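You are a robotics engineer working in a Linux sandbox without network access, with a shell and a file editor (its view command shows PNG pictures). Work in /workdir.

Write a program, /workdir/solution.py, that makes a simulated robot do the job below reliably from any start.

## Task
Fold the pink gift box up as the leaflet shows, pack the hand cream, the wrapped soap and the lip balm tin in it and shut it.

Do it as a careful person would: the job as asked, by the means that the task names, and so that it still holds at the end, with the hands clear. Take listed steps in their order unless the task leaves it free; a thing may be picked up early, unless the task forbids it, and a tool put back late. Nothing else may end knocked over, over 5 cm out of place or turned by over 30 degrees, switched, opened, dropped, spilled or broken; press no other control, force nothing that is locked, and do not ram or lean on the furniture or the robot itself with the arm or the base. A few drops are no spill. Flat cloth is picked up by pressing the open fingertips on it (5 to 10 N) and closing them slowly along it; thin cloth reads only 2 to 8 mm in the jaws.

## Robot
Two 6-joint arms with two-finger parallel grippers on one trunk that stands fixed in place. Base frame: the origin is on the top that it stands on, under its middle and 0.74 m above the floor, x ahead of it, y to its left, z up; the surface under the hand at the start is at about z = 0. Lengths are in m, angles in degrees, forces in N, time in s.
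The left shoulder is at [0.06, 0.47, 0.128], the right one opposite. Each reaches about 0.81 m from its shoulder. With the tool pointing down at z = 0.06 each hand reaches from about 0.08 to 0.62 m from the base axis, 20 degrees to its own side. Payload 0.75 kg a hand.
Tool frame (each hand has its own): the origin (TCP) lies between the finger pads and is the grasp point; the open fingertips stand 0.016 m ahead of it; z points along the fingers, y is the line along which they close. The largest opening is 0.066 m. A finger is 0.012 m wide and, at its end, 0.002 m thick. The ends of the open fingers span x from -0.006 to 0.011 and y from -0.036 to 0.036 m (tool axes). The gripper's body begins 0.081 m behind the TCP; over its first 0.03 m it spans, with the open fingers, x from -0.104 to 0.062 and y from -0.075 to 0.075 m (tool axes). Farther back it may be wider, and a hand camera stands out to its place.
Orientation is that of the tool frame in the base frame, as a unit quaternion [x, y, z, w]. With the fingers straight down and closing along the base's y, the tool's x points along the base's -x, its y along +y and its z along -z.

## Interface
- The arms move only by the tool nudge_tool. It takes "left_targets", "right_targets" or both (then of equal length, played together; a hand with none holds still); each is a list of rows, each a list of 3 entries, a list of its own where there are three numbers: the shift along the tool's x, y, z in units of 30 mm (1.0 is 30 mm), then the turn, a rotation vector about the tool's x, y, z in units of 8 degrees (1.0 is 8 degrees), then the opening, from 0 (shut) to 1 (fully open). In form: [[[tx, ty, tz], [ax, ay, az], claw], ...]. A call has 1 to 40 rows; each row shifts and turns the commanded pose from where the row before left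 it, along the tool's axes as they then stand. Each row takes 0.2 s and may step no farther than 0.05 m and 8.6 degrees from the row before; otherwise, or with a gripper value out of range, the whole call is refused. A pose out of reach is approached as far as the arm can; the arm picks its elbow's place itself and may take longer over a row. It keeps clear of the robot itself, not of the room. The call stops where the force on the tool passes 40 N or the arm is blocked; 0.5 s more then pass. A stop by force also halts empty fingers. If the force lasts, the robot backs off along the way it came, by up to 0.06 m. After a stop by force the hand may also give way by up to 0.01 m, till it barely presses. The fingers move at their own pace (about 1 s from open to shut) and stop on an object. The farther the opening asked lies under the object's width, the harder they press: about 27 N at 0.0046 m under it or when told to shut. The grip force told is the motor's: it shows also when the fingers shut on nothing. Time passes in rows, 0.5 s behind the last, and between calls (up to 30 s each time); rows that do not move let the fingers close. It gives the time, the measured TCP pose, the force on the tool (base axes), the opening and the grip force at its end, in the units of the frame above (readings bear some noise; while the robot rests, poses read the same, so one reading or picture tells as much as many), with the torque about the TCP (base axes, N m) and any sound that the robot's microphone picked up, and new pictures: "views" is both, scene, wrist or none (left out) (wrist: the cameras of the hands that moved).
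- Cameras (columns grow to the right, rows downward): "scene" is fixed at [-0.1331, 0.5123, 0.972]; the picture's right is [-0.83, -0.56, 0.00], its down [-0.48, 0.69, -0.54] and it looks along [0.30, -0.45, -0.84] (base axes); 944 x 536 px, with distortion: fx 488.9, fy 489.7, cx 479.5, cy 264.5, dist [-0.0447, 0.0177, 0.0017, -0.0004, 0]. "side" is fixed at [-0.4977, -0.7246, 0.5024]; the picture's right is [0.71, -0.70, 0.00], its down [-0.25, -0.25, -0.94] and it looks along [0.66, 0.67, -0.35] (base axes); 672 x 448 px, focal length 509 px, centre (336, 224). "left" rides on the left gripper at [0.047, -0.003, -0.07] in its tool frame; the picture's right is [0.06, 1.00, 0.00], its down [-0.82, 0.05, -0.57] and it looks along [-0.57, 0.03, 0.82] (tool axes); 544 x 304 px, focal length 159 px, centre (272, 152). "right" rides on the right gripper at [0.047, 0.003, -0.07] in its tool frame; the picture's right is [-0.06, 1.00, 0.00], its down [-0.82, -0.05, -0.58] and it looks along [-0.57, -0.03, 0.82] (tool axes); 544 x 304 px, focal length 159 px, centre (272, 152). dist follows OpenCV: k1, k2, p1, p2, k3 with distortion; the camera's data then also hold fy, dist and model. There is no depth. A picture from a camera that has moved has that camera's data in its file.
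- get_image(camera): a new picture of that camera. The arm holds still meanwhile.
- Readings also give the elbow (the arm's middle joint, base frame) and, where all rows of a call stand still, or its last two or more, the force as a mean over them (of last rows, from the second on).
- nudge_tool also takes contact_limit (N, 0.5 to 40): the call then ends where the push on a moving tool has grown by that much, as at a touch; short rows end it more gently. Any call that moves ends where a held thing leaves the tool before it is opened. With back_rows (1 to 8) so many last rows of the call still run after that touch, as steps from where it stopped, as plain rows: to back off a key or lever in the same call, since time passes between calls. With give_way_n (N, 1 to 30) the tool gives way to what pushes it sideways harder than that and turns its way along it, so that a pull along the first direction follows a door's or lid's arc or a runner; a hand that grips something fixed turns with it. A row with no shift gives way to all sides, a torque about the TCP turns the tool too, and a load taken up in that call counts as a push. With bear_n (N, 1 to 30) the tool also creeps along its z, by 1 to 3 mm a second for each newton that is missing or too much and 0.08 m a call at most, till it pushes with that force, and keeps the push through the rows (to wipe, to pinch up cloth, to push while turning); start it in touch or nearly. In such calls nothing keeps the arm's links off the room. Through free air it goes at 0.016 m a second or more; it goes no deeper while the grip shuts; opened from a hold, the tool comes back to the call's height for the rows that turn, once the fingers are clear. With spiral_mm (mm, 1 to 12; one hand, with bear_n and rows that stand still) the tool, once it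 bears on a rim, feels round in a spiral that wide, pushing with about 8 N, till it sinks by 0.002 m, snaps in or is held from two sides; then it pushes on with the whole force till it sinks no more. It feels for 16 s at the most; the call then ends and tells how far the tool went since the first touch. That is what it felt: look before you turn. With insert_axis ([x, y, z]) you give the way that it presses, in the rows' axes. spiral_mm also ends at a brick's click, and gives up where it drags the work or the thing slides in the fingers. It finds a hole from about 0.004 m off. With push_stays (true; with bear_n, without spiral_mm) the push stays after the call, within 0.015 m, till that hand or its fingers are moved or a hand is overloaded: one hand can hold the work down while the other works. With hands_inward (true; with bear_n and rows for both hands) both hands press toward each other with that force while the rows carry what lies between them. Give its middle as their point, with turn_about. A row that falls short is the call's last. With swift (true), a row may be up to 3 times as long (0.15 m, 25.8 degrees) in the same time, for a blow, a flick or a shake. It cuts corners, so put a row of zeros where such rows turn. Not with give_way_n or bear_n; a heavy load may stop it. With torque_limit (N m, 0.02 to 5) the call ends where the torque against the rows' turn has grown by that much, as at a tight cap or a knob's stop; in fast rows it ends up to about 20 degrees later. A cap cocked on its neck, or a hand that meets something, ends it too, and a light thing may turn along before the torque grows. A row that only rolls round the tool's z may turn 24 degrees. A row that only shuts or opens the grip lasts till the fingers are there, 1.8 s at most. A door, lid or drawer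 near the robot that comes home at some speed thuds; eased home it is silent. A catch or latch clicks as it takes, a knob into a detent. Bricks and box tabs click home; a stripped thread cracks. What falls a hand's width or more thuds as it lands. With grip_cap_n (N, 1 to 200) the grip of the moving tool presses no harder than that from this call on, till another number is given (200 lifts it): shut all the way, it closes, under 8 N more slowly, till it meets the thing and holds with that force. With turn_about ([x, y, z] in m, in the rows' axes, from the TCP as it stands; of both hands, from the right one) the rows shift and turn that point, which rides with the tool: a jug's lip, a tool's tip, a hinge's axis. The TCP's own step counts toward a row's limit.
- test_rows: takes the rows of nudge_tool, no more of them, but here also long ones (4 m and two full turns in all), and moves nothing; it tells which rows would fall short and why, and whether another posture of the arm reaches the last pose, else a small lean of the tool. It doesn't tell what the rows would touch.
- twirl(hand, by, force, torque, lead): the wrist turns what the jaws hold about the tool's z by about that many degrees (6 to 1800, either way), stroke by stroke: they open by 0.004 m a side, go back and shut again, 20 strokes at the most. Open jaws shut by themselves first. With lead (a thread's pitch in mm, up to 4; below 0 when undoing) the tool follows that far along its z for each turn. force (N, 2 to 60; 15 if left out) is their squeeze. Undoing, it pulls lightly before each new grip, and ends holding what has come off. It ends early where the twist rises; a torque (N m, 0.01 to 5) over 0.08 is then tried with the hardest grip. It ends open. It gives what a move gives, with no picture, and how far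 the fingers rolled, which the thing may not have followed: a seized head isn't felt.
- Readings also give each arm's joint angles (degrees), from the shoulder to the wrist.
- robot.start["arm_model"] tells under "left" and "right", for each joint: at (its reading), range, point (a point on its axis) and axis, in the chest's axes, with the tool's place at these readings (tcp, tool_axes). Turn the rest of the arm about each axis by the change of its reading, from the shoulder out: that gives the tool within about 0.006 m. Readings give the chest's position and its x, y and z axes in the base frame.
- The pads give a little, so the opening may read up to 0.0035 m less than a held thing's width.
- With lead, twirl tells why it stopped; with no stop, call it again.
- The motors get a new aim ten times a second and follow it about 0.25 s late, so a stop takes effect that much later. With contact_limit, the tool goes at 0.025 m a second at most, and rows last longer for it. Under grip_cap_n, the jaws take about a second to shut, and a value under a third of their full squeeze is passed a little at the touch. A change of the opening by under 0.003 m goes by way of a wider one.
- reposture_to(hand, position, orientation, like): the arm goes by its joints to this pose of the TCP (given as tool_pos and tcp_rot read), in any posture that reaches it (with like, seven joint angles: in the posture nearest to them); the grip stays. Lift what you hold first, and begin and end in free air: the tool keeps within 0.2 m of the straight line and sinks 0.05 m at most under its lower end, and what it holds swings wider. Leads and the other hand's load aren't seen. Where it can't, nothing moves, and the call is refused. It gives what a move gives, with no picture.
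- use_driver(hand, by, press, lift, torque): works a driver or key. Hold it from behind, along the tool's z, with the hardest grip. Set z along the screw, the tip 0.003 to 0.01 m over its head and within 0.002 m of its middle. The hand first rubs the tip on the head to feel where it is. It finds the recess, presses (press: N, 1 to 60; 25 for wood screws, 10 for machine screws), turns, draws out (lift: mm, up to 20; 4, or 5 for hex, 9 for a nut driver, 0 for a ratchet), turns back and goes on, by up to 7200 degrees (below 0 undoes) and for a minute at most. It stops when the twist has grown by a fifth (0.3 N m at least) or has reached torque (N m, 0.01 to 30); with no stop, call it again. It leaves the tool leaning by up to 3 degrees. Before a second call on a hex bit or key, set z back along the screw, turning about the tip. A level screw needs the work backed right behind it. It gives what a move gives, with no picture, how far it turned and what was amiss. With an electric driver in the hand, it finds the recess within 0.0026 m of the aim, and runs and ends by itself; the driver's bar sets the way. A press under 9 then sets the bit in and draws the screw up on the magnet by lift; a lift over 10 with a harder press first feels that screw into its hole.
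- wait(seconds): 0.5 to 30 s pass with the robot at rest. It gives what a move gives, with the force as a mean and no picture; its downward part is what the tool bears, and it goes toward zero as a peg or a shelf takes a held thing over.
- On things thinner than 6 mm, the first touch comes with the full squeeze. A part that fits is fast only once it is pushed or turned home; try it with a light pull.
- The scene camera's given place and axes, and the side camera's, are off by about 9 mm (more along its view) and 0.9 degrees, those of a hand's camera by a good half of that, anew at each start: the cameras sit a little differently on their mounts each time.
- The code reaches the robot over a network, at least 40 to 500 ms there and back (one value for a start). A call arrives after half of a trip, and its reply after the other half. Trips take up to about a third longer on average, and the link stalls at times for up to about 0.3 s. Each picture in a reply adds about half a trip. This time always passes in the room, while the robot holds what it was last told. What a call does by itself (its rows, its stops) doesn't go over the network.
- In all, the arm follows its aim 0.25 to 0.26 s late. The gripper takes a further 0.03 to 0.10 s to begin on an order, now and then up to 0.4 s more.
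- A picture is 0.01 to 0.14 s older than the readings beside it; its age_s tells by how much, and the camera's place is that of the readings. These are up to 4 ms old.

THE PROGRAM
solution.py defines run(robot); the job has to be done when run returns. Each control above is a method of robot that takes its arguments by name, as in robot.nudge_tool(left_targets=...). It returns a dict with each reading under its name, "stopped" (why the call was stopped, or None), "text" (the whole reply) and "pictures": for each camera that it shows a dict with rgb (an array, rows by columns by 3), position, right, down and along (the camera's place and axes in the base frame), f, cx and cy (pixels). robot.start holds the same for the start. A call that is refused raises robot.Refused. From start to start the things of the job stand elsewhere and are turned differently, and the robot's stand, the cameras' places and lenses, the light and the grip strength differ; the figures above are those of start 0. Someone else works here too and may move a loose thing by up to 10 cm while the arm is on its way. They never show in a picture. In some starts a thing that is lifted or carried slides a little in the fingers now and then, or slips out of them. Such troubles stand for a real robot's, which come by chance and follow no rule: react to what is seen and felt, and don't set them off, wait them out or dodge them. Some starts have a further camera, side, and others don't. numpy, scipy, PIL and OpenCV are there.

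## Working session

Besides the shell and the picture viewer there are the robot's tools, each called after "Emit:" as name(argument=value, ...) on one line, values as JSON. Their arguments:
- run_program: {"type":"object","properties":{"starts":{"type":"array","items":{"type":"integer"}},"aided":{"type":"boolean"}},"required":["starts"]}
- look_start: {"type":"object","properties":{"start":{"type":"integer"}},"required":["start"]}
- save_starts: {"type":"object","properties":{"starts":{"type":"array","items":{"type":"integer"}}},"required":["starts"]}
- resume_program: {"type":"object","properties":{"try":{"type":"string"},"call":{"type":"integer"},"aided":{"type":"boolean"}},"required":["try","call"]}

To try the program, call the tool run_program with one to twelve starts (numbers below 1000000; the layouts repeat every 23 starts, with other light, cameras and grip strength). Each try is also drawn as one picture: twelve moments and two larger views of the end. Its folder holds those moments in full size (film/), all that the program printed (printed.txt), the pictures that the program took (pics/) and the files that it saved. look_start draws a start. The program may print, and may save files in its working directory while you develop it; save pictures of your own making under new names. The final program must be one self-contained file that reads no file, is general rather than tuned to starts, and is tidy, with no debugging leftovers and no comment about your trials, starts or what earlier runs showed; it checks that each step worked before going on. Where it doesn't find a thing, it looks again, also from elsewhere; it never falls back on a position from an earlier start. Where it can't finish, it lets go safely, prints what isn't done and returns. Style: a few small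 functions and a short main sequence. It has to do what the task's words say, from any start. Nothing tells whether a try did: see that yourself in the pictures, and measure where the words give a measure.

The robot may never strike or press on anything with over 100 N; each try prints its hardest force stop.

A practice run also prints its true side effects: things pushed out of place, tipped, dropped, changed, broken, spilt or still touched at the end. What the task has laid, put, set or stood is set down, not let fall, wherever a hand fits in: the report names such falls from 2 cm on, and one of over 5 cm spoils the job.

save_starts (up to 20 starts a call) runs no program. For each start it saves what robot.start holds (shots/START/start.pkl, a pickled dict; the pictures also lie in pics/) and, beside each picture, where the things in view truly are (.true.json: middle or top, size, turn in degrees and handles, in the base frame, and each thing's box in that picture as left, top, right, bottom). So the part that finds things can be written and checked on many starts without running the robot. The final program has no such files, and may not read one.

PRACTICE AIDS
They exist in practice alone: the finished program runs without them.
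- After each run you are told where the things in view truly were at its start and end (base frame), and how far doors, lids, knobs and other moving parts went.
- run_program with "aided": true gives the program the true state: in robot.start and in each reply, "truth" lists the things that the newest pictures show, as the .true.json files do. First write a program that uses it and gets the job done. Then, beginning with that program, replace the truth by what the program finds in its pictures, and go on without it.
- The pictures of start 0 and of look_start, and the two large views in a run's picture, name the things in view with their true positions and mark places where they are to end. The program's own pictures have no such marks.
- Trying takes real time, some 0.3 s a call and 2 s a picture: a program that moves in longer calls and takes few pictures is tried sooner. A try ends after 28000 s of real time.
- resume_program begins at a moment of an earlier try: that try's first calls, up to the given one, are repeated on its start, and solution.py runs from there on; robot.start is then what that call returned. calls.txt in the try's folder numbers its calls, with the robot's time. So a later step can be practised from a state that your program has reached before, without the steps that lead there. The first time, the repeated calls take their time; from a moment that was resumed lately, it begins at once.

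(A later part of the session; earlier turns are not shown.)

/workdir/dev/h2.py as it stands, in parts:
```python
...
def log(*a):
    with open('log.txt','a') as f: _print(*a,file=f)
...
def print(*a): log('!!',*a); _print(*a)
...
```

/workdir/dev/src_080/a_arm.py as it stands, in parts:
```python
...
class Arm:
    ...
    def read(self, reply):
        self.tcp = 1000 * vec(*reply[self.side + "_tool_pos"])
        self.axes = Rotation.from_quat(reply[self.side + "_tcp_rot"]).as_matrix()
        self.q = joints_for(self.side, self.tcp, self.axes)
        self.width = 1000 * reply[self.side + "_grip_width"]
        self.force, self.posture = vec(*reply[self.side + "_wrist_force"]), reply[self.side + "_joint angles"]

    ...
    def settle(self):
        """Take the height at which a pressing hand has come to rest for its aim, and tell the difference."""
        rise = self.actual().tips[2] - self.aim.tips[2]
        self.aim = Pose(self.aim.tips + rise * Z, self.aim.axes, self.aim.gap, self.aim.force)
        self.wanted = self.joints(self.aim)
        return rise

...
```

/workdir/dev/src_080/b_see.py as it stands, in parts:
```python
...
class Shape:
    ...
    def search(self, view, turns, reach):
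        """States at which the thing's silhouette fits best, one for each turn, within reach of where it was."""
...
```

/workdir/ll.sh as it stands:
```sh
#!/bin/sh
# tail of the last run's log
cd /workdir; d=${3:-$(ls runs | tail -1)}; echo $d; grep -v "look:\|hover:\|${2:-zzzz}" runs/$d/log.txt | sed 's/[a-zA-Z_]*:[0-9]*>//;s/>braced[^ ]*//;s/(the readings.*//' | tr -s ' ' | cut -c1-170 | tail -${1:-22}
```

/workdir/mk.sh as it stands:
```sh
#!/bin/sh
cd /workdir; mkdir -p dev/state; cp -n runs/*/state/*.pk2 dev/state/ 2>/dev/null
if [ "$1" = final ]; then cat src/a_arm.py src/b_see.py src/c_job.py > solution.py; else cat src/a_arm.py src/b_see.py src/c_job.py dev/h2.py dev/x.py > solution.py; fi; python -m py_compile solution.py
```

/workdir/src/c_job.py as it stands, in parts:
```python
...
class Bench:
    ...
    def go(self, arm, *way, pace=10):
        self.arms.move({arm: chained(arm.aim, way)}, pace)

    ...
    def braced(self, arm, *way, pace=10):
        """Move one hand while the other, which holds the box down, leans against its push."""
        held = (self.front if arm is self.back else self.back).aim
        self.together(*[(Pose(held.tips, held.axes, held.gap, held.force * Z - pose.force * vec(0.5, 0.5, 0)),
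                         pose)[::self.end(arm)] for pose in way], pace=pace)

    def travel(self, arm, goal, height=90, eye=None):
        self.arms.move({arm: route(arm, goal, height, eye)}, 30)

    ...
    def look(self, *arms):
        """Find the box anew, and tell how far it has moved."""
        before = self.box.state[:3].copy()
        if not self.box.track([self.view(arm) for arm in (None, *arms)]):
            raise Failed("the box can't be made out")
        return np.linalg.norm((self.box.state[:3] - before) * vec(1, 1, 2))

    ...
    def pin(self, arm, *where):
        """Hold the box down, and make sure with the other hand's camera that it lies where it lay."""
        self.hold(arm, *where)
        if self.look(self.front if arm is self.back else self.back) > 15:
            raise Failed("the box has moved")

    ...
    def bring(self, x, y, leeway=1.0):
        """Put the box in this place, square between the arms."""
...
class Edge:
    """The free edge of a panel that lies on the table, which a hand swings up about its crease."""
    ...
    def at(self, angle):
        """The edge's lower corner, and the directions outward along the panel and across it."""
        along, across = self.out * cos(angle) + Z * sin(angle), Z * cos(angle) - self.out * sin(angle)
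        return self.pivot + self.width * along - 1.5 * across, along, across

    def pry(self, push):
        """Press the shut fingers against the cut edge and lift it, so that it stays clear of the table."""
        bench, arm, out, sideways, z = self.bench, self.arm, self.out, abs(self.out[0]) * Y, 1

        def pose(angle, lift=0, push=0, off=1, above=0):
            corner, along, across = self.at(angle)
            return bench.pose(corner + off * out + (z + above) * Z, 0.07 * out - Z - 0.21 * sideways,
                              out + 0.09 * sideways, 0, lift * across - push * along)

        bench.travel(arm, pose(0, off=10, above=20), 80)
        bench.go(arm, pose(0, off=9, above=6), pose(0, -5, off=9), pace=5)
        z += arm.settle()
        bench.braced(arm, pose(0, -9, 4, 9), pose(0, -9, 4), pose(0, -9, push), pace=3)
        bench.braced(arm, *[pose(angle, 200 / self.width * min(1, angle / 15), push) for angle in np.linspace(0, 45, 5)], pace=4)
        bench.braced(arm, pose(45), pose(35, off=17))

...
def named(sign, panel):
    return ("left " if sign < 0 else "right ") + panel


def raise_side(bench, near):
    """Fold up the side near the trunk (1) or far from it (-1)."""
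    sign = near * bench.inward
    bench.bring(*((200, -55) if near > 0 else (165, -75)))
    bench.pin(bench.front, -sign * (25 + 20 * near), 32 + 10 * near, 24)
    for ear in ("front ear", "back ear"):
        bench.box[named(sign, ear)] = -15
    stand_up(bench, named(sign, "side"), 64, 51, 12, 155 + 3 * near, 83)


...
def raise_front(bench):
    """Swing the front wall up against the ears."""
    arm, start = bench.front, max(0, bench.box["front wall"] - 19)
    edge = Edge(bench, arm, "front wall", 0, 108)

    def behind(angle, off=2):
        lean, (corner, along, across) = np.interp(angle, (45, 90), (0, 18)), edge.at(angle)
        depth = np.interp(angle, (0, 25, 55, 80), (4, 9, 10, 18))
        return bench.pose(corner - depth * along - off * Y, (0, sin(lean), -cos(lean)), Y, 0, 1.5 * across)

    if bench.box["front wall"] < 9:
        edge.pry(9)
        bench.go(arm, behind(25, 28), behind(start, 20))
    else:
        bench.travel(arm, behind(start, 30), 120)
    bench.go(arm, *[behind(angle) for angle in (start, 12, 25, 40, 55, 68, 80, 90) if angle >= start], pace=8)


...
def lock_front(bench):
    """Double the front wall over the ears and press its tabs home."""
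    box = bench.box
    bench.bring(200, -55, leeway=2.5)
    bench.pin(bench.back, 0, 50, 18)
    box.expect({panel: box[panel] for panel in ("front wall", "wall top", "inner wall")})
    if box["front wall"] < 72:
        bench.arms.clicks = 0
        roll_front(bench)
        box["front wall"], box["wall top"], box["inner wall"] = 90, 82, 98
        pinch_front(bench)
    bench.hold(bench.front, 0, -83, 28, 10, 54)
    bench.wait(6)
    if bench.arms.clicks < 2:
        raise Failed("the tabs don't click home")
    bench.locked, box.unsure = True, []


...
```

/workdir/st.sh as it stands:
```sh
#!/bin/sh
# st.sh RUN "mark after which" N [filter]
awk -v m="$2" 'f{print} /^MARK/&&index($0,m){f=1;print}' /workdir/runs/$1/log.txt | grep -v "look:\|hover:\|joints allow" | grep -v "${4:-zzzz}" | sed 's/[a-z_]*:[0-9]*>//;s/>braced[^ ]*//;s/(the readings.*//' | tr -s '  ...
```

```bash
cd /workdir && cat > dev/x.py <<'EOF'
LAST=6
_at=Edge.at; _pry=Edge.pry
def pry(s,push):
    s.at=lambda a:_at(s,a*33/45); _pry(s,push); del s.at
Edge.pry=pry
EOF
./mk.sh; W=200 ./st.sh 080_start65 "fold up the far side" 60 | grep "pry\|look\|!!\|hold"
```

```text
 look 66 2 err [ 0.5 -3.7 0. ] 
 . 67 pin:778>hold:728>travel:714 F[-45 42 26] e[-2. -0.2 0.7] w0.1 f[0 1 1] 
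 . 68 pin:778>hold:729 F[-45 42 6] e[-2.1 -0.8 4.1] w0.1 f[-6 12 23] 
 look 70 1 err [-0.3 -2.8 0.1] 
 . 71 stand_up:929>pry:896>travel:714 B[142 64 21] e[-0. 1.3 -0.2] w0.2 f[ 0 -1 0] 
 . 72 stand_up:929>pry:897 B[142 64 1] e[1. 0.8 1.9] w0.2 f[ 0 4 22] 
 . 73 stand_up:929>pry:899 F[-46 43 6] e[-1. -2.7 3.9] w0.1 f[-12 6 25] B[134 64 3] e[2.6 1.5 0.2] w0.2 f[17 3 19] box[199, -49, 2, 179, 0]
 . 74 stand_up:929>pry:900 F[-46 43 6] e[ 0.1 -3.2 3.8] w0.1 f[-9 4 23] B[120 64 39] e[-12.2 2.4 -4. ] w0.2 f[ 0 1 -2] 
 . 75 stand_up:929>pry:901 F[-46 43 6] e[ 0.4 -3.2 3.9] w0.1 f[-1 2 20] B[141 64 32] e[-0.7 -0.8 2.3] w0.2 f[ 0 -1 1] 
 look 86 2 err [ 0.8 -3.2 -0.8] RS 1/0
!! Trying to fold up the near side: the right side doesn't stand up
 look 98 2 err [ 0.8 -3.3 -0.8] 
 . 99 pin:778>hold:728>travel:714 F[-45 42 26] e[ 0.3 0.8 -0.9] w0.0 f[-1 1 0] 
 . 100 pin:778>hold:729 F[-45 42 6] e[ 0.5 -0.4 4.1] w0.0 f[-3 10 25] 
 look 102 1 err [ 0.6 -2.8 -0.8] 
 . 103 stand_up:929>pry:896>travel:714 B[142 64 21] e[1.4 1.2 3. ] w0.2 f[1 0 1] 
 . 104 stand_up:929>pry:897 B[141 64 1] e[-0.1 0.7 1.6] w0.2 f[ 1 5 14] box[197, -46, 2, 180, 0]
 . 105 stand_up:929>pry:899 F[-45 44 6] e[ 0.8 -1.3 3.7] w0.0 f[-9 6 25] B[134 64 3] e[1.4 1.9 0.3] w0.2 f[15 3 18] 
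 . 106 stand_up:929>pry:900 F[-45 44 6] e[ 2.2 -2.2 3.9] w0.0 f[-8 6 25] B[120 64 39] e[-13.6 3.4 -3.5] w0.2 f[-1 0 -3] box[195, -45, 2, 180, 0]
 . 107 stand_up:929>pry:901 F[-45 44 6] e[ 2.3 -2.1 4. ] w0.0 f[ 0 1 18] B[141 64 32] e[0.1 1.4 0.8] w0.2 f[-1 -1 1] 
 look 118 2 err [ 0.7 -3. 0.1] RS 2/0
!! Trying to fold up the near side: the right side doesn't stand up
 look 130 2 err [ 0.4 -3. 0.1] 
 . 131 pin:778>hold:728>travel:714 F[-45 42 26] e[-1. -2. 2.2] w0.0 f[-1 1 1] 
```

Emit:
resume_program(try="080_start71", call=122, aided=true)

```text
start 71: the program ran to its end; ended at 370 s after 26 calls; force stops 0; side effects: gift is still touched; gift roll is still touched; gift right back ear is still touched; picture: runs/082_start71/film.png
truly, at the start (base frame, m): pink gift box middle [0.166, -0.035, 0.002], turned -179.0 degrees; hand cream middle [0.228, 0.295, 0.019], turned -75.0 degrees; pink gift box inside top [0.166, -0.036, 0.003], turned -179.0 degrees; wrapped soap middle [0.158, 0.275, 0.019], turned -75.0 degrees; lip balm tin middle [0.085, 0.255, 0.019], turned -75.0 degrees; pink gift box lid flap middle [0.173, -0.356, 0.002], turned to 0.0 degrees (shut 90.0, open 0.0); pink gift box left lid wing middle [0.268, -0.255, 0.002], turned to 0.0 degrees (shut 90.0, open 0.0); gift goods board middle [0.156, 0.275, 0.005], turned -75.0 degrees; pink gift box lid middle [0.171, -0.254, 0.002], turned to 0.0 degrees (shut 90.0, open 0.0); pink gift box left back ear middle [0.275, -0.144, 0.002], turned to 0.0 degrees (shut 90.0, open 0.0); pink gift box inner wall middle [0.162, 0.135, 0.002], turned to -0.0 degrees (shut 90.0, open 0.0); pink gift box right lid wing middle [0.074, -0.259, 0.002], turned to 0.0 degrees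 (shut 90.0, open 0.0); pink gift box left front ear middle [0.27, 0.08, 0.002], turned to -0.0 degrees (shut 90.0, open 0.0); pink gift box wall top middle [0.163, 0.107, 0.002], turned to -0.0 degrees (shut 90.0, open 0.0); pink gift box back wall middle [0.168, -0.147, 0.002], turned to -0.0 degrees (shut 90.0, open 0.0)
truly, at the end (base frame, m): pink gift box middle [0.2, -0.047, 0.001], turned 180.0 degrees; hand cream middle [0.228, 0.295, 0.019], turned -75.0 degrees; pink gift box inside top [0.2, -0.049, 0.003], turned 180.0 degrees; wrapped soap middle [0.158, 0.275, 0.019], turned -75.0 degrees; lip balm tin middle [0.085, 0.255, 0.019], turned -75.0 degrees; pink gift box wall top middle [0.201, 0.036, 0.053], turned to 80.6 degrees (shut 90.0, open 0.0); pink gift box inner wall middle [0.201, 0.033, 0.028], turned to 98.5 degrees (shut 90.0, open 0.0); pink gift box front wall middle [0.201, 0.04, 0.027], turned to 89.4 degrees (shut 90.0, open 0.0); pink gift box right back ear middle [0.147, -0.129, 0.027], turned to 92.9 degrees (shut 90.0, open 0.0); pink gift box back wall middle [0.199, -0.159, 0.002], turned to 0.2 degrees (shut 90.0, open 0.0); pink gift box left back ear middle [0.253, -0.131, 0.027], turned to 89.3 degrees (shut 90.0, open 0.0); pink gift box right front ear middle [0.149, 0.037, 0.027], turned to 89.6 degrees (shut 90.0, open 0.0); pink gift box left front ear middle [0.253, 0.036, 0.027], turned to 89.6 degrees (shut 90.0, open 0.0); pink gift box right side middle [0.119, -0.047, 0.027], turned to 90.1 degrees (shut 90.0, open 0.0); pink gift box left side middle [0.282, -0.048, 0.027], turned to 89.4 degrees (shut 90.0, open 0.0); pink gift box lid middle [0.199, -0.266, 0.002], turned to -0.2 degrees (shut 90.0, open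 0.0)
truly, parts that move: pink gift box lid flap turns from 90 (shut) to 0 (open) degrees: 0 at the start, 0 to 0 on the way, 0 at the end; pink gift box left lid wing turns from 90 (shut) to 0 (open) degrees: 0 at the start, 0 to 0.2 on the way, 0.2 at the end; pink gift box lid turns from 90 (shut) to 0 (open) degrees: 0 at the start, -0.2 to 0 on the way, -0.2 at the end; pink gift box left back ear turns from 90 (shut) to 0 (open) degrees: 0 at the start, 0 to 89.3 on the way, 89.3 at the end; pink gift box inner wall turns from 90 (shut) to 0 (open) degrees: -0 at the start, -0.8 to 109.2 on the way, 98.5 at the end; pink gift box right lid wing turns from 90 (shut) to 0 (open) degrees: 0 at the start, 0 to 0.3 on the way, 0.3 at the end; pink gift box left front ear turns from 90 (shut) to 0 (open) degrees: -0 at the start, -0 to 91.3 on the way, 89.6 at the end; pink gift box wall top turns from 90 (shut) to 0 (open) degrees: -0 at the start, -1.2 to 96.5 on the way, 80.6 at the end
```

```bash
cd /workdir; ./ll.sh 16
```

```text
082_start71
 . 135 roll_front:1014>raise_front:994>pry:1344>pry:899 F[ 0 -197 1] e[0.6 0.3 0.1] w0.1 f[ 1 -15 4] B[ 0 51 6] e[ 1. -0.7 2.4] w0.2 f[ 3 6 18] 
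 . 136 roll_front:1014>raise_front:994>pry:1344>pry:900 F[ 0 -181 60] e[0.9 3.9 0. ] w0.1 f[ 0 -5 -1] B[ 0 51 6] e[ 1. -0.6 2.5] w0.2 f[ 3 8 16] FW=22 IW=12 WT=13
 . 137 roll_front:1014>raise_front:994>pry:1344>pry:901 F[ 0 -203 48] e[-0.7 1.1 0.4] w0.1 f[-1 5 0] B[ 0 51 6] e[ 0.7 -0.6 2.4] w0.2 f[-1 -5 20] FW=4 IW=-1 WT=-1
 . 138 roll_front:1014>raise_front:995 F[ 0 -212 0] e[0.2 2.1 2.4] w0.1 f[-1 2 2] 
 . 139 roll_front:1014>raise_front:998 F[ 0 -92 92] e[1.2 0.4 1.6] w0.1 f[ 0 -4 1] FW=78 IW=7 WT=21
 . 140 roll_front:1015 F[ 0 -69 52] e[1.1 0.7 1.2] w55.3 f[0 1 4] FW=90 IW=12 WT=65
 . 141 roll_front:1016 F[ 0 -83 13] e[0.6 4.1 5.5] w21.9 f[0 3 4] IW=63 LFE=90 RFE=90 WT=96
 . 142 pinch_front:1024 F[ 0 -85 7] e[0.7 6.3 7.2] w25.7 f[-1 5 5] 
 . 143 pinch_front:1025 F[ 0 -85 16] e[0.7 0.4 1.4] w9.0 f[ 0 0 -7] IW=109 WT=71
 . 144 pinch_front:1027 F[ 0 -85 15] e[ 1.1 0.3 -1.5] w8.8 f[-4 10 15] IW=100 WT=80
 > 144 heard: click, click
 . 145 pinch_front:1029 F[ 0 -85 80] e[ 1.6 0. -1. ] w29.9 f[-2 1 -3] 
 . 146 hold:728>travel:714 F[ 0 -83 75] e[-0.1 0.4 2.5] w0.0 f[0 1 1] 
 . 147 hold:729 F[ 0 -83 55] e[-0.4 -0.4 1.3] w0.0 f[-5 12 28] IW=98
 . 148 lock_front:1044 
MARK lock the front wall call 148 t 369.5 real 116
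```

```bash
cd /workdir && cat > dev/prystat.py <<'EOF'
import re,glob,sys,numpy as np
np.set_printoptions(precision=1,suppress=True,linewidth=200)
rows=[]
for d in sorted(sum((glob.glob('runs/%s_*'%p) for p in sys.argv[1].split(',')),[])):
    L=open(d+'/log.txt').read().split('\n'); mark=''; cur=[]; err=None; off=None
    for l in L:
        if l.startswith('MARK'): mark=l[5:].split(' call')[0]
        if l.startswith('offsets'): off=[float(v) for v in re.findall(r'\[(.*?)\]',l)[1].split()]
        if l.startswith('  look'): err=[float(v) for v in re.search(r'err \[(.*?)\]',l)[1].split()]
        if 'stand_up' in l and 'pry' in l:
            m=re.search(r'B\[(.*?)\] e\[(.*?)\] w\S+ f\[(.*?)\]',l)
            if not m: continue
            v=[np.array([float(x) for x in g.split()]) for g in m.groups()]
            if 'travel' in l: cur=[v]; continue
            cur.append(v)
            if len(cur)==4:
                s=np.sign(v[0][0]); kind={'find the box':'far side','fold up the far side':'near side','lock the front wall':'near wing','fold the near wing':'far wing'}.get(mark,mark)
                ang=re.search(r' [LR][SW]=(\d+)',l)
                rows.append((kind,d[5:].replace('_start',':'),s,cur[1][1][2],cur[1][2][2],cur[2][1]*[s,1,1],cur[2][2]*[s,1,1],v[1]*[s,1,1],v[2]*[s,1,1],int(ang[1]) if ang else 0,err[0]))
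for kind in sys.argv[2].split(','):
    print(kind)
    for r in sorted((r for r in rows if r[0]==kind),key=lambda r:(r[7][0]<-8,r[1])): print(*[str(x).replace('. ',' ').replace('.]',']') for x in r[1:]])
for k in ('far side','near side','near wing','far wing'): print(k,sum(r[7][0]<-8 for r in rows if r[0]==k),'slips of',sum(r[0]==k for r in rows))
EOF
python dev/prystat.py 073,080 "near side,far side" | tr -s ' '
```

```text
near side
073:49 1.0 1.9 22.0 [ 2.5 0.3 -0.1] [17 1 9] [-1.3 -0.1 0.5] [10 1 2] 49 -1.5
073:51 1.0 2.2 15.0 [0.6 1.4 0.1] [15 2 12] [-0.2 1.5 -0.6] [11 0 1] 45 -2.1
073:53 1.0 0.7 11.0 [2 3.6 0.2] [16 3 20] [-3.1 2.7 0.8] [10 2 1] 47 1.7
073:54 1.0 1.5 19.0 [2.7 0.7 0 ] [16 4 16] [-1.4 0.8 0.6] [10 1 1] 46 3.3
073:58 -1.0 2.0 16.0 [-1.1 -0.3 0.4] [12 3 9] [-2 -0.1 0.3] [ 9 -1 0] 46 4.5
073:59 1.0 2.1 24.0 [ 3.6 -0.1 0.2] [16 5 19] [ 1 -0.2 0.2] [12 2 2] 46 1.4
073:60 1.0 3.0 21.0 [ 0.6 0.2 -0.4] [14 10 15] [-2 0.4 0.5] [10 0 2] 47 -1.7
073:62 1.0 3.0 17.0 [1.9 1 0 ] [17 5 10] [-1 0.8 1 ] [11 3 4] 48 5.4
073:63 1.0 2.0 17.0 [-0 1.8 0 ] [13 1 9] [-3.3 2 1.6] [10 0 2] 49 1.9
073:65 1.0 1.6 19.0 [2.5 2.2 0 ] [15 4 19] [-1 2.3 -1.2] [11 2 2] 44 0.2
073:66 1.0 0.7 20.0 [2.8 2.1 0 ] [15 4 20] [ 0.6 1.8 -0.9] [12 2 2] 44 -6.9
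080:49 1.0 2.2 19.0 [ 2.8 2.7 -0 ] [17 4 12] [-0.1 0.6 -0.2] [9 2 1] 48 -1.0
080:59 1.0 2.0 17.0 [ 3.1 3 -0.1] [17 3 9] [-1.4 1.3 1 ] [11 2 4] 50 1.4
080:65 1.0 1.8 21.0 [3.2 1.6 0.1] [16 6 18] [-3.7 1.4 -1.4] [ 8 0 -1] 51 -0.0
080:70 1.0 2.0 21.0 [4.2 2.9 0.1] [17 5 19] [-1.3 2.3 0.6] [11 2 2] 47 -4.2
080:75 1.0 2.6 17.0 [ 4.8 1.9 -0.2] [19 4 12] [-0.6 1.6 1 ] [11 4 5] 51 0.8
080:78 1.0 0.3 14.0 [3.8 2 0.2] [15 2 21] [-0.4 1.9 0.8] [12 0 2] 46 -2.4
080:79 1.0 2.6 24.0 [3 0.3 0.2] [16 5 18] [-1 0.6 0.7] [10 0 1] 46 7.2
080:80 -1.0 2.6 19.0 [1.7 1.8 0.1] [14 1 10] [ 0.3 1.7 -0.1] [11 1 2] 45 -4.3
080:84 1.0 2.3 20.0 [ 3.2 1.9 -0.2] [15 2 18] [-3.1 1.8 -0.5] [8 0 1] 50 0.9
080:90 1.0 3.0 21.0 [ 2.7 1.9 -0.3] [16 -1 9] [-1.4 1.5 0.1] [10 2 2] 49 7.9
073:46 1.0 3.1 17.0 [4.2 0.2 0.2] [16 3 16] [-12.8 2.7 -2.5] [ 0 1 -4] 5 -1.0
080:65 1.0 1.9 22.0 [2.6 1.5 0.2] [17 3 19] [-12.2 2.4 -4 ] [ 0 1 -2] 0 -0.3
080:65 1.0 1.6 14.0 [1.4 1.9 0.3] [15 3 18] [-13.6 3.4 -3.5] [-1 0 -3] 0 0.6
080:65 1.0 1.8 18.0 [3.4 2.3 0.3] [15 3 19] [-13 2.7 -3.4] [ 0 0 -2] 0 0.8
080:65 1.0 1.7 17.0 [2.1 1.8 0.5] [15 3 18] [-12.3 3.1 -3.9] [ 1 0 -2] 0 0.1
080:65 1.0 1.9 20.0 [3.1 1.5 0.3] [15 5 20] [-12.7 3.6 -3.6] [ 0 0 -3] 0 0.8
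080:65 1.0 1.8 21.0 [3.3 1.3 0.1] [15 2 19] [-12.1 3.1 -3.9] [ 0 1 -3] 0 0.6
080:65 1.0 1.9 19.0 [2.2 1.9 0.3] [11 0 5] [-12.4 2.8 -3.9] [ 0 1 -3] 0 0.6
080:65 1.0 1.8 22.0 [5.4 0.3 0.2] [16 5 20] [-12 3.5 -4.5] [ 0 0 -1] 4 0.5
080:71 1.0 1.1 18.0 [4 1 0.2] [17 5 19] [-10.9 1.6 -0.2] [ 0 0 -2] 16 0.4
080:73 1.0 0.8 13.0 [0.4 2 0.1] [13 4 18] [-10 1.4 0.1] [ 0 1 -2] 16 -0.4
080:84 1.0 2.3 21.0 [ 2.5 1.9 -0.1] [15 6 19] [-12.6 3 -3.3] [ 0 0 -2] 2 0.7
far side
073:53 -1.0 3.0 24.0 [2.6 4.2 0.1] [17 -4 5] [-0 4.5 -0.2] [12 -3 3] 46 2.2
073:54 -1.0 2.0 17.0 [ 1.2 2.8 -0 ] [19 -4 4] [-1.4 2.8 0.4] [13 -1 4] 47 3.7
073:59 -1.0 1.2 20.0 [0.5 1.6 0.4] [18 -6 5] [-1.2 2.2 -0.1] [13 -2 3] 45 2.0
073:60 -1.0 2.2 18.0 [ 1 1.8 -0 ] [22 -6 4] [-2.7 2.2 1.6] [12 -2 4] 48 -1.3
080:49 -1.0 0.8 19.0 [3 3.3 0.3] [20 -3 6] [-4.2 3.4 0.8] [11 -1 5] 53 -1.7
080:59 -1.0 0.7 18.0 [-0.2 2.9 0.3] [19 -5 5] [-3 3.4 0.5] [ 4 -2 1] 33 1.3
080:73 -1.0 1.8 17.0 [0.9 3.4 0.3] [19 -4 4] [-2.5 3.2 0.9] [11 -1 3] 48 -0.6
080:75 -1.0 0.1 18.0 [0.8 2.7 0.5] [20 -5 7] [-2.6 3.4 -1 ] [12 -1 4] 48 0.9
080:78 -1.0 1.0 15.0 [1.2 3.1 0.2] [20 -4 3] [-0.4 3.2 0.2] [13 -3 3] 45 -2.0
080:79 -1.0 2.7 17.0 [1 3.2 0.1] [18 -5 6] [-1 3.4 -0.1] [13 -1 4] 46 7.5
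080:80 1.0 2.4 18.0 [0.1 2.6 0.4] [18 -5 5] [-2.9 3.3 1.1] [12 -2 4] 47 -3.8
080:84 -1.0 2.2 20.0 [1.6 3.5 0.3] [19 -4 6] [-2.5 3.3 1.2] [13 -1 4] 49 0.4
080:90 -1.0 0.7 18.0 [1.9 3.8 0.4] [18 -4 3] [-3.7 3.7 -0.9] [11 -1 4] 51 7.3
073:46 -1.0 2.4 12.0 [2 3.1 0.2] [20 -4 4] [-11.9 0.2 -2.3] [ 1 -1 -1] 16 -0.3
073:49 -1.0 0.7 20.0 [-0 2.5 0.2] [19 -4 4] [-17 1 -8.1] [ 2 -3 -3] 8 -1.3
073:51 -1.0 2.5 17.0 [1.5 2.4 0.1] [20 -4 3] [-16 1 -7.2] [ 3 -3 -1] 4 -1.9
073:58 1.0 3.0 16.0 [ 1.5 1.8 -0.2] [21 -5 5] [-16.6 -0.9 -8.3] [ 2 -2 -1] 6 5.2
073:62 -1.0 2.2 18.0 [-0.5 3.7 -0 ] [18 -7 5] [-15.8 0.2 -3.7] [ 1 -2 -1] 15 5.4
073:63 -1.0 2.4 18.0 [ 1.3 4.3 -0.1] [20 -4 3] [-16.6 1.6 -6.5] [ 1 -1 -2] 7 2.7
073:65 -1.0 3.6 17.0 [ 2.1 1.7 -0.2] [21 -4 5] [-15.9 1.5 -6.2] [ 3 -2 -1] 14 1.1
073:66 -1.0 0.7 18.0 [1.2 2 0.5] [19 -5 7] [-15.8 0.6 -8.4] [ 2 -2 -1] 6 -6.7
080:49 -1.0 1.0 16.0 [ 0.3 3.8 -0.3] [17 -3 6] [-17.4 0.9 -8.5] [ 3 -3 -2] 5 -1.2
080:65 -1.0 3.9 22.0 [1.9 3.4 0 ] [19 -6 4] [-16.3 0.9 -8 ] [ 3 -2 -1] 7 0.9
080:70 -1.0 2.4 16.0 [1.6 2.6 0.1] [18 -3 5] [-15.9 0.8 -6.6] [ 1 -3 -1] 7 -5.3
080:71 -1.0 3.5 19.0 [ 2.1 3.2 -0 ] [19 -5 4] [-16 1.3 -8.1] [ 2 -3 -1] 8 0.9
080:75 -1.0 0.2 11.0 [-0.9 2.1 0.3] [18 -4 5] [-15.5 1.8 -8.7] [ 2 -3 -1] 4 0.8
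080:90 -1.0 1.0 13.0 [-0.4 3.1 -0 ] [18 -6 3] [-16.6 2 -8.3] [ 1 -2 -1] 5 8.7
far side 14 slips of 27
near side 12 slips of 33
near wing 0 slips of 21
far wing 0 slips of 21
```

```bash
cd /workdir && grep MARK runs/080_start65/log.txt | head -3; cat > dev/x.py <<'EOF'
LAST=0
def trial(b,push,fine=False,down=9,y=64,pace=4,dwell=0,lean=0.07,side=0.21):
    log('TRIAL',push,fine,down,y,pace,dwell,lean,side)
    s=Edge(b,b.back,named(b.inward,'side'),y,51); bench, arm, out, sideways, z = b, s.arm, s.out, abs(s.out[0]) * Y, 1
    def pose(angle, lift=0, push=0, off=1, above=0):
        corner, along, across = s.at(angle)
        return bench.pose(corner + off * out + (z + above) * Z, lean * out - Z - side * sideways, out + 0.09 * sideways, 0, lift * across - push * along)
    if arm.aim.tips[2]>60: bench.travel(arm, pose(0, off=10, above=20), 80)
    bench.go(arm, pose(0, off=10, above=20),pose(0, off=9, above=6), pose(0, -5, off=9), pace=5)
    z += arm.settle()
    w1=[pose(0, -down, 4, 9), pose(0, -down, 4), pose(0, -down, push)]
    w2=[pose(0,-3,push)]*dwell+[pose(angle, 200 / s.width * min(1, angle / 15), push) for angle in ((0,3,6,10,14,18) if fine else (0,11.25,18))]
    for w in ([[p] for p in w1[1:]+w2] if fine else [w1,w2]): bench.braced(arm,*w,pace=3 if w is w1 else pace)
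    bench.braced(arm, pose(18), pose(15, off=17))
    b.look()
def EXTRA(b):
    b.bring(200,-55); b.pin(b.front,-45*b.inward,42,24)
    trial(b,12); trial(b,12,True); trial(b,12); trial(b,15); trial(b,12,dwell=4); trial(b,12,pace=2)
EOF
./mk.sh
```

```text
MARK find the box call 22 t 32.4 real 66
MARK fold up the far side call 57 t 123.0 real 219
MARK fold up the near side call 360 t 821.7 real 1218
```

Emit:
resume_program(try="080_start65", call=57, aided=true)

```text
start 65: the program crashed; ended at 173 s after 25 calls; force stops 0; side effects: gift is still touched; picture: runs/083_start65/film.png
truly, at the start (base frame, m): pink gift box middle [0.234, -0.102, 0.002], turned 178.0 degrees; hand cream middle [0.241, 0.304, 0.019], turned -83.0 degrees; pink gift box inside top [0.234, -0.104, 0.003], turned 178.0 degrees; wrapped soap middle [0.169, 0.295, 0.019], turned -83.0 degrees; lip balm tin middle [0.094, 0.286, 0.019], turned -83.0 degrees; pink gift box left lid wing middle [0.324, -0.328, 0.002], turned to 0.0 degrees (shut 90.0, open 0.0); pink gift box lid flap middle [0.225, -0.424, 0.002], turned to 0.0 degrees (shut 90.0, open 0.0); pink gift box lid middle [0.228, -0.321, 0.002], turned to 0.0 degrees (shut 90.0, open 0.0); pink gift box left back ear middle [0.338, -0.217, 0.002], turned to 0.0 degrees (shut 90.0, open 0.0); gift goods board middle [0.167, 0.295, 0.005], turned -83.0 degrees; pink gift box right lid wing middle [0.131, -0.322, 0.002], turned to 0.0 degrees (shut 90.0, open 0.0); pink gift box back wall middle [0.231, -0.214, 0.002], turned to -0.0 degrees (shut 90.0, open 0.0); gift box leaflet middle [0.493, -0.079, 0.133], turned -78.0 degrees; pink gift box left side middle [0.342, -0.105, 0.002], turned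 to -0.0 degrees (shut 90.0, open 0.0); pink gift box right back ear middle [0.124, -0.211, 0.002], turned to 0.0 degrees (shut 90.0, open 0.0); pink gift box inner wall middle [0.24, 0.067, 0.002], turned to -0.0 degrees (shut 90.0, open 0.0)
truly, at the end (base frame, m): pink gift box middle [0.201, -0.054, 0.002], turned -179.0 degrees; hand cream middle [0.241, 0.304, 0.019], turned -83.0 degrees; pink gift box inside top [0.201, -0.055, 0.003], turned -179.0 degrees; wrapped soap middle [0.169, 0.295, 0.019], turned -83.0 degrees; lip balm tin middle [0.094, 0.286, 0.019], turned -83.0 degrees; pink gift box left side middle [0.284, -0.052, 0.027], turned to 87.6 degrees (shut 90.0, open 0.0); pink gift box right side middle [0.094, -0.056, 0.002], turned to 2.2 degrees (shut 90.0, open 0.0); pink gift box right back ear middle [0.097, -0.168, 0.003], turned to 0.1 degrees (shut 90.0, open 0.0); pink gift box back wall middle [0.204, -0.166, 0.002], turned to 0.2 degrees (shut 90.0, open 0.0); pink gift box left back ear middle [0.294, -0.162, 0.027], turned to -15.0 degrees (shut 90.0, open 0.0); pink gift box front wall middle [0.199, 0.059, 0.002], turned to 0.1 degrees (shut 90.0, open 0.0); pink gift box left front ear middle [0.289, 0.06, 0.027], turned to -15.0 degrees (shut 90.0, open 0.0); pink gift box right front ear middle [0.092, 0.056, 0.003], turned to 0.0 degrees (shut 90.0, open 0.0); pink gift box right lid wing middle [0.11, -0.278, 0.002], turned to 0.4 degrees (shut 90.0, open 0.0); pink gift box wall top middle [0.198, 0.087, 0.002], turned to 0.2 degrees (shut 90.0, open 0.0); pink gift box lid middle [0.206, -0.273, 0.002], turned to -0.2 degrees (shut 90.0, open 0.0)
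truly, parts that move: pink gift box left lid wing turns from 90 (shut) to 0 (open) degrees: 0 at the start, 0 to 0.3 on the way, 0.3 at the end; pink gift box lid flap turns from 90 (shut) to 0 (open) degrees: 0 at the start, 0 to 0.1 on the way, 0.1 at the end; pink gift box lid turns from 90 (shut) to 0 (open) degrees: 0 at the start, -0.2 to 0 on the way, -0.2 at the end; pink gift box left back ear turns from 90 (shut) to 0 (open) degrees: 0 at the start, -32.3 to 0.1 on the way, -15 at the end; pink gift box right lid wing turns from 90 (shut) to 0 (open) degrees: 0 at the start, 0 to 0.4 on the way, 0.4 at the end; pink gift box back wall turns from 90 (shut) to 0 (open) degrees: -0 at the start, -0 to 0.2 on the way, 0.2 at the end; pink gift box left side turns from 90 (shut) to 0 (open) degrees: -0 at the start, -0 to 147.8 on the way, 87.6 at the end; pink gift box right back ear turns from 90 (shut) to 0 (open) degrees: 0 at the start, 0 to 0.1 on the way, 0.1 at the end
Traceback (most recent call last):
  File "solution.py", line 1338, in run
    EXTRA(b)
    ~~~~~^^^
  File "solution.py", line 1358, in EXTRA
    trial(b,12); trial(b,12,True); trial(b,12); trial(b,15); trial(b,12,dwell=4); trial(b,12,pace=2)
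    ~~~~~^^^^^^
  File "solution.py", line 1355, in trial
    b.look()
    ~~~~~~^^
  File "solution.py", line 1300, in spy_look
    try: return _look(s,*a,**k)
                ~~~~~^^^^^^^^^^
  File "solution.py", line 759, in look
    raise Failed("the box can't be made out")
<run_path>.Failed: the box can't be made out
```

```bash
cd /workdir; ./ll.sh 52 | sed 's/trial:[0-9]*//'
```

```text
083_start65
 . 60 bring:814>survey:772>anchor:221 
 . 61 bring:814>survey:772>anchor:221 
 look 64 2 err [ 0. 3.3 -1.7] 
 . 65 bring:819>slide:789>travel:714 F[ 0 -110 25] e[2.1 0.3 2.8] w0.0 f[0 1 2] LS=88
 . 66 bring:819>slide:789>travel:714 B[ 0 170 25] e[ 0.7 -1.6 3.2] w0.1 f[0 0 2] 
 . 67 bring:819>slide:796 F[ 0 -110 30] e[ 0.9 -0.6 -0.3] w0.0 f[ 1 0 -2] B[ 0 170 30] e[ 1.2 -0.4 -0.1] w0.1 f[ 0 1 -2] box[202, -57, 2, -179, 0]
 . 69 bring:814>survey:772>anchor:221 
 . 70 bring:814>survey:772>anchor:221 
 look 73 2 err [ 1.7 2.1 -1.7] 
 . 74 pin:778>hold:728>travel:714 F[-45 42 26] e[-2.9 0. 0.1] w0.1 f[0 0 2] 
 . 75 pin:778>hold:729 F[-45 42 6] e[ 0. -3.5 -1.7] w0.1 f[-4 12 19] box[202, -55, 2, -179, 0]
 look 77 1 err [ 3.5 11.2 -1.5] 
TRIAL 12 False 9 64 4 0 0.07 0.21
 . 78 >travel:714 B[142 64 21] e[ 0.2 -0.1 -0.8] w0.0 f[ 0 -1 1] 
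 . 79  B[142 64 1] e[0.5 0.4 3.5] w0.0 f[ 0 8 26] 
 . 80  F[-43 53 6] e[ 0.7 -4.9 -2.1] w0.1 f[-9 3 22] B[134 64 5] e[1.7 1.7 0.3] w0.0 f[15 2 11] 
 . 81  F[-43 53 6] e[ 0.5 -5.2 -2. ] w0.1 f[-12 7 21] B[131 64 20] e[ 1.4 1.4 -0.8] w0.0 f[14 1 -4] RS=17
 . 82  F[-43 53 6] e[ 0.6 -5.2 -1.9] w0.1 f[-1 0 19] B[148 64 18] e[-0.8 -0.8 1.6] w0.0 f[ 0 -1 1] RS=2
 look 83 0 err [15.1 82.4 43.7] 
```

```bash
cd /workdir && ls runs/080_start65/state | head -20 | tr '\n' ' '; ls dev/state | grep "^12[2-5]\."; sed -n 56,59p runs/080_start65/calls.txt | cut -c1-100; f=$(ls runs/080_start65/state | grep ^123); sed -i "s/^LAST=0/LAST=0; STATE='$f'/; s/    b.look()/    b.look(arm)/" dev/x.py; sed -i 's/    b.look(arm)/    bench.go(arm,pose(15,off=17,above=70)); b.look(arm)/' dev/x.py; ./mk.sh
```

```text
1028.2_0.1963.pk2 1117.5_0.1817.pk2 1174.3_0.1833.pk2 123.0_0.1823.pk2 1278.2_0.1820.pk2 1332.4_0.1832.pk2 1407.3_0.1820.pk2 1457.2_0.1825.pk2 1504.3_0.1822.pk2 1597.0_0.1823.pk2 1604.2_0.3217.pk2 32.4_0.1983.pk2 821.7_0.1827.pk2 889.4_0.1825.pk2 958.2_0.1813.pk2 122.0_0.1818.pk2
122.3_0.1819.pk2
122.4_0.1722.pk2
123.0_0.1823.pk2
123.3_0.1821.pk2
125.4_0.1824.pk2
56 124.0 s get_image
57 124.6 s get_image
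58 128.9 s nudge_tool
59 132.0 s nudge_tool
```

Emit:
resume_program(try="080_start65", call=57, aided=true)

```text
start 65: the program ran to its end; ended at 259 s after 73 calls; force stops 0; side effects: gift is still touched; picture: runs/084_start65/film.png
truly, at the start (base frame, m): pink gift box middle [0.234, -0.102, 0.002], turned 178.0 degrees; hand cream middle [0.241, 0.304, 0.019], turned -83.0 degrees; pink gift box inside top [0.234, -0.104, 0.003], turned 178.0 degrees; wrapped soap middle [0.169, 0.295, 0.019], turned -83.0 degrees; lip balm tin middle [0.094, 0.286, 0.019], turned -83.0 degrees; pink gift box left lid wing middle [0.324, -0.328, 0.002], turned to 0.0 degrees (shut 90.0, open 0.0); pink gift box lid flap middle [0.225, -0.424, 0.002], turned to 0.0 degrees (shut 90.0, open 0.0); pink gift box lid middle [0.228, -0.321, 0.002], turned to 0.0 degrees (shut 90.0, open 0.0); pink gift box left back ear middle [0.338, -0.217, 0.002], turned to 0.0 degrees (shut 90.0, open 0.0); gift goods board middle [0.167, 0.295, 0.005], turned -83.0 degrees; pink gift box right lid wing middle [0.131, -0.322, 0.002], turned to 0.0 degrees (shut 90.0, open 0.0); pink gift box back wall middle [0.231, -0.214, 0.002], turned to -0.0 degrees (shut 90.0, open 0.0); gift box leaflet middle [0.493, -0.079, 0.133], turned -78.0 degrees; pink gift box left side middle [0.342, -0.105, 0.002], turned to -0.0 degrees (shut 90.0, open 0.0); pink gift box right back ear middle [0.124, -0.211, 0.002], turned to 0.0 degrees (shut 90.0, open 0.0); pink gift box inner wall middle [0.24, 0.067, 0.002], turned to -0.0 degrees (shut 90.0, open 0.0)
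truly, at the end (base frame, m): pink gift box middle [0.198, -0.048, 0.002], turned 180.0 degrees; hand cream middle [0.241, 0.304, 0.019], turned -83.0 degrees; pink gift box inside top [0.198, -0.05, 0.003], turned 180.0 degrees; wrapped soap middle [0.169, 0.295, 0.019], turned -83.0 degrees; lip balm tin middle [0.094, 0.286, 0.019], turned -83.0 degrees; pink gift box left side middle [0.281, -0.049, 0.027], turned to 87.6 degrees (shut 90.0, open 0.0); pink gift box left back ear middle [0.287, -0.159, 0.027], turned to -15.0 degrees (shut 90.0, open 0.0); pink gift box back wall middle [0.197, -0.16, 0.002], turned to 0.2 degrees (shut 90.0, open 0.0); pink gift box right back ear middle [0.09, -0.159, 0.004], turned to 0.1 degrees (shut 90.0, open 0.0); pink gift box right side middle [0.091, -0.047, 0.004], turned to 4.5 degrees (shut 90.0, open 0.0); pink gift box left front ear middle [0.289, 0.063, 0.027], turned to -14.9 degrees (shut 90.0, open 0.0); pink gift box front wall middle [0.199, 0.064, 0.002], turned to 0.1 degrees (shut 90.0, open 0.0); pink gift box wall top middle [0.199, 0.093, 0.002], turned to 0.2 degrees (shut 90.0, open 0.0); pink gift box lid middle [0.197, -0.267, 0.002], turned to -0.2 degrees (shut 90.0, open 0.0); pink gift box right lid wing middle [0.1, -0.27, 0.002], turned to 0.2 degrees (shut 90.0, open 0.0); pink gift box left lid wing middle [0.293, -0.271, 0.002], turned to 0.2 degrees (shut 90.0, open 0.0)
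truly, parts that move: pink gift box left lid wing turns from 90 (shut) to 0 (open) degrees: 0 at the start, 0 to 0.3 on the way, 0.2 at the end; pink gift box lid flap turns from 90 (shut) to 0 (open) degrees: 0 at the start, 0 to 0 on the way, 0 at the end; pink gift box lid turns from 90 (shut) to 0 (open) degrees: 0 at the start, -0.3 to 0 on the way, -0.2 at the end; pink gift box left back ear turns from 90 (shut) to 0 (open) degrees: 0 at the start, -15.1 to 0 on the way, -15 at the end; pink gift box right lid wing turns from 90 (shut) to 0 (open) degrees: 0 at the start, 0 to 0.3 on the way, 0.2 at the end; pink gift box back wall turns from 90 (shut) to 0 (open) degrees: -0 at the start, -0 to 0.3 on the way, 0.2 at the end; pink gift box left side turns from 90 (shut) to 0 (open) degrees: -0 at the start, -0 to 87.9 on the way, 87.6 at the end; pink gift box right back ear turns from 90 (shut) to 0 (open) degrees: 0 at the start, 0 to 0.1 on the way, 0.1 at the end
```

```bash
cd /workdir; ./ll.sh 58 travel | sed 's/trial:[0-9]*//; s/ w0\..//g'
```

```text
084_start65
 . 59 bring:814>survey:772>anchor:221 
 . 60 bring:814>survey:772>anchor:221 
 look 63 2 err [ 0.1 -3.1 -0.2] 
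 . 66 bring:819>slide:796 F[ 0 -110 30] e[ 1. -0.1 -0.6] f[ 0 -1 -1] B[ 0 170 30] e[ 0.2 -0.6 0.1] f[ 0 1 -3] box[201, -52, 2, 180, 0]
 . 68 bring:814>survey:772>anchor:221 
 . 69 bring:814>survey:772>anchor:221 
 look 72 2 err [ 0.5 -2.8 -0.5] 
 . 74 pin:778>hold:729 F[-45 42 6] e[-1.4 -1.9 4.1] f[-5 10 22] 
 look 76 1 err [ 0.5 -3.5 -0.5] 
TRIAL 12 False 9 64 4 0 0.07 0.21
 . 78  B[142 64 1] e[0.7 0.9 2.1] f[ 0 5 21] 
 . 79  F[-46 43 6] e[-0.4 -3.1 3.8] f[-9 4 25] B[134 64 3] e[ 2.1 2.1 -0.1] f[15 4 17] 
 . 80  F[-46 43 6] e[-0. -3.6 3.8] f[-11 6 25] B[131 64 19] e[-11.3 0.8 0.1] f[-1 0 -1] 
 . 81  F[-46 43 6] e[ 0.2 -3.7 3.9] f[ 0 -1 20] B[148 64 16] e[-0.9 -0.6 0.2] f[-1 -1 1] 
 . 82  B[148 64 86] e[ 0.5 1.2 -0.5] f[ 0 0 -2] 
 look 84 1 err [ 1.9 -2.7 -0.4] 
TRIAL 12 True 9 64 4 0 0.07 0.21
 . 86  B[141 64 1] e[-0.6 0. 2. ] f[-1 5 18] 
 . 87  F[-46 45 6] e[ 0.3 -3.7 3.8] f[-5 3 24] B[134 64 3] e[7.6 0.2 0.1] f[11 -4 13] 
 . 88  F[-46 45 6] e[ 0.3 -3.9 3.7] f[-9 0 25] B[134 64 3] e[2.2 1. 0. ] f[15 -1 17] 
 . 89  F[-46 45 6] e[ 0.6 -4. 3.7] f[-9 2 27] B[134 64 3] e[0.3 0.7 0.1] f[12 4 -1] box[198, -49, 2, 180, 0]
 . 90  F[-46 45 6] e[ 0.5 -4.1 3.6] f[-10 4 25] B[134 64 6] e[ 0.3 0.7 -1.5] f[15 2 -2] 
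 . 91  F[-46 45 6] e[ 0.5 -4.1 3.7] f[-11 4 24] B[133 64 8] e[ 0.1 0.5 -2.3] f[13 1 -3] RS=4
 . 92  F[-46 45 6] e[ 0.4 -4.2 3.7] f[-11 4 24] B[133 64 12] e[-0.2 0.6 -1.7] f[12 1 -3] RS=8
 . 93  F[-46 45 6] e[ 0.4 -4.2 3.7] f[-11 5 26] B[132 64 15] e[ 0. 0.5 -1.7] f[11 1 0] RS=12
 . 94  F[-46 45 6] e[ 0.4 -4.2 3.7] f[-12 6 25] B[131 64 19] e[ 0.1 0.6 -2.7] f[12 1 -4] RS=15
 . 95  F[-46 45 6] e[ 0.6 -4.2 3.8] f[ 1 -2 19] B[148 64 16] e[-0.8 1.2 -0.6] f[0 0 2] RS=0
 . 96  B[148 64 86] e[ 1.2 0.6 -0.2] f[ 0 1 -2] 
 look 98 1 err [ 1.8 -2.8 -0.4] 
TRIAL 12 False 9 64 4 0 0.07 0.21
 . 100  B[142 64 1] e[1.1 0.4 1.9] f[ 0 3 17] 
 . 101  F[-46 46 6] e[ 0.6 -4.2 3.6] f[-11 3 26] B[134 64 3] e[4.1 1.5 0. ] f[15 2 20] 
 . 102  F[-46 46 6] e[ 0.6 -4.4 3.6] f[-10 1 28] B[131 64 19] e[ 0.3 1.4 -2.1] f[12 1 -4] RS=16
 . 103  F[-46 46 6] e[ 0.7 -4.2 3.8] f[ 0 0 18] B[148 64 16] e[ 1.9 -0.4 0.2] f[ 1 -2 1] RS=1
 . 104  B[148 64 86] e[ 2.4 -0.4 -1.1] f[ 0 1 -2] 
 look 106 1 err [ 2.6 -2.9 -0.4] 
TRIAL 15 False 9 64 4 0 0.07 0.21
 . 108  B[142 64 1] e[2.9 0.1 1.7] f[-2 9 23] 
 . 109  F[-46 46 6] e[ 0.8 -4.4 3.6] f[-11 2 29] B[134 64 3] e[1.7 1. 0.3] f[15 5 18] 
 . 110  F[-46 46 6] e[ 0.9 -4.4 3.7] f[-14 4 24] B[131 64 19] e[ 0.1 0.6 -1.4] f[15 -1 -3] RS=18
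 . 111  F[-46 46 6] e[ 1. -4.3 3.7] f[-1 -2 25] B[148 64 16] e[ 0.6 -0.1 -0.5] f[-1 -1 2] RS=3
 . 112  B[148 64 86] e[ 1.9 1.4 -0.6] f[ 0 1 -2] 
 look 114 1 err [ 2.5 -3.3 -0.4] RS 0/3
TRIAL 12 False 9 64 4 4 0.07 0.21
 . 116  B[141 64 1] e[3.4 0.9 1.9] f[ 0 6 19] 
 . 117  F[-46 46 6] e[ 1. -4.5 3.7] f[-10 4 25] B[134 64 3] e[6.1 1.8 0. ] f[15 5 19] 
 . 118  F[-46 46 6] e[ 1. -4.7 3.7] f[-11 2 25] B[131 64 19] e[ 0.7 1.4 -2.2] f[10 1 -4] RS=19
 . 119  F[-46 46 6] e[ 1.1 -4.5 3.9] f[-1 0 16] B[148 64 16] e[ 1.8 -0.3 0.1] f[0 0 1] RS=4
 . 120  B[148 64 86] e[ 3. 1.1 -3.3] f[-1 0 -3] 
 look 122 1 err [ 2.6 -4. -0.5] RS 0/4
TRIAL 12 False 9 64 2 0 0.07 0.21
 . 124  B[142 64 1] e[2.5 0.8 1.8] f[-1 5 21] 
 . 125  F[-46 45 6] e[ 1.2 -4.5 3.6] f[-9 2 24] B[134 64 3] e[6.5 1.1 0.3] f[15 3 19] 
 . 126  F[-46 45 6] e[ 1.5 -4.5 3.8] f[-11 4 24] B[131 64 19] e[ 1.3 1.4 -2.1] f[14 1 -2] RS=20
 . 127  F[-46 45 6] e[ 1.4 -4.4 3.9] f[ 0 -4 22] B[148 64 16] e[ 1.7 0.1 -1.2] f[-1 0 1] RS=4
 . 128  B[148 64 86] e[ 3.4 0.5 -3.7] f[ 0 1 -2] 
 look 130 1 err [ 2.7 -2.7 -0.6] RS 0/4
```

```bash
cd /workdir && cat > /tmp/e.py <<'EOF'
from dev.ed import Ed
with Ed('src/c_job.py') as e:
    e.sub('''pose(0, -9, 4), pose(0, -9, push), pace=3)''','''pose(0, -9, 4), *[pose(0, lift, push) for lift in range(-9, -1)], pace=3)''')
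    e.sub('''"side"), 64, 51, 12,''','''"side"), 64, 51, 15,''')
    e.sub('''edge.pry(9)''','''edge.pry(11)''')
    e.sub('''bench.pin(bench.back, 0, 50, 18)''','''bench.pin(bench.back, 0, 50, 20)''')
EOF
PYTHONPATH=. python /tmp/e.py; echo "LAST=3" > dev/x.py; ./mk.sh
```

```text
(no output)
```

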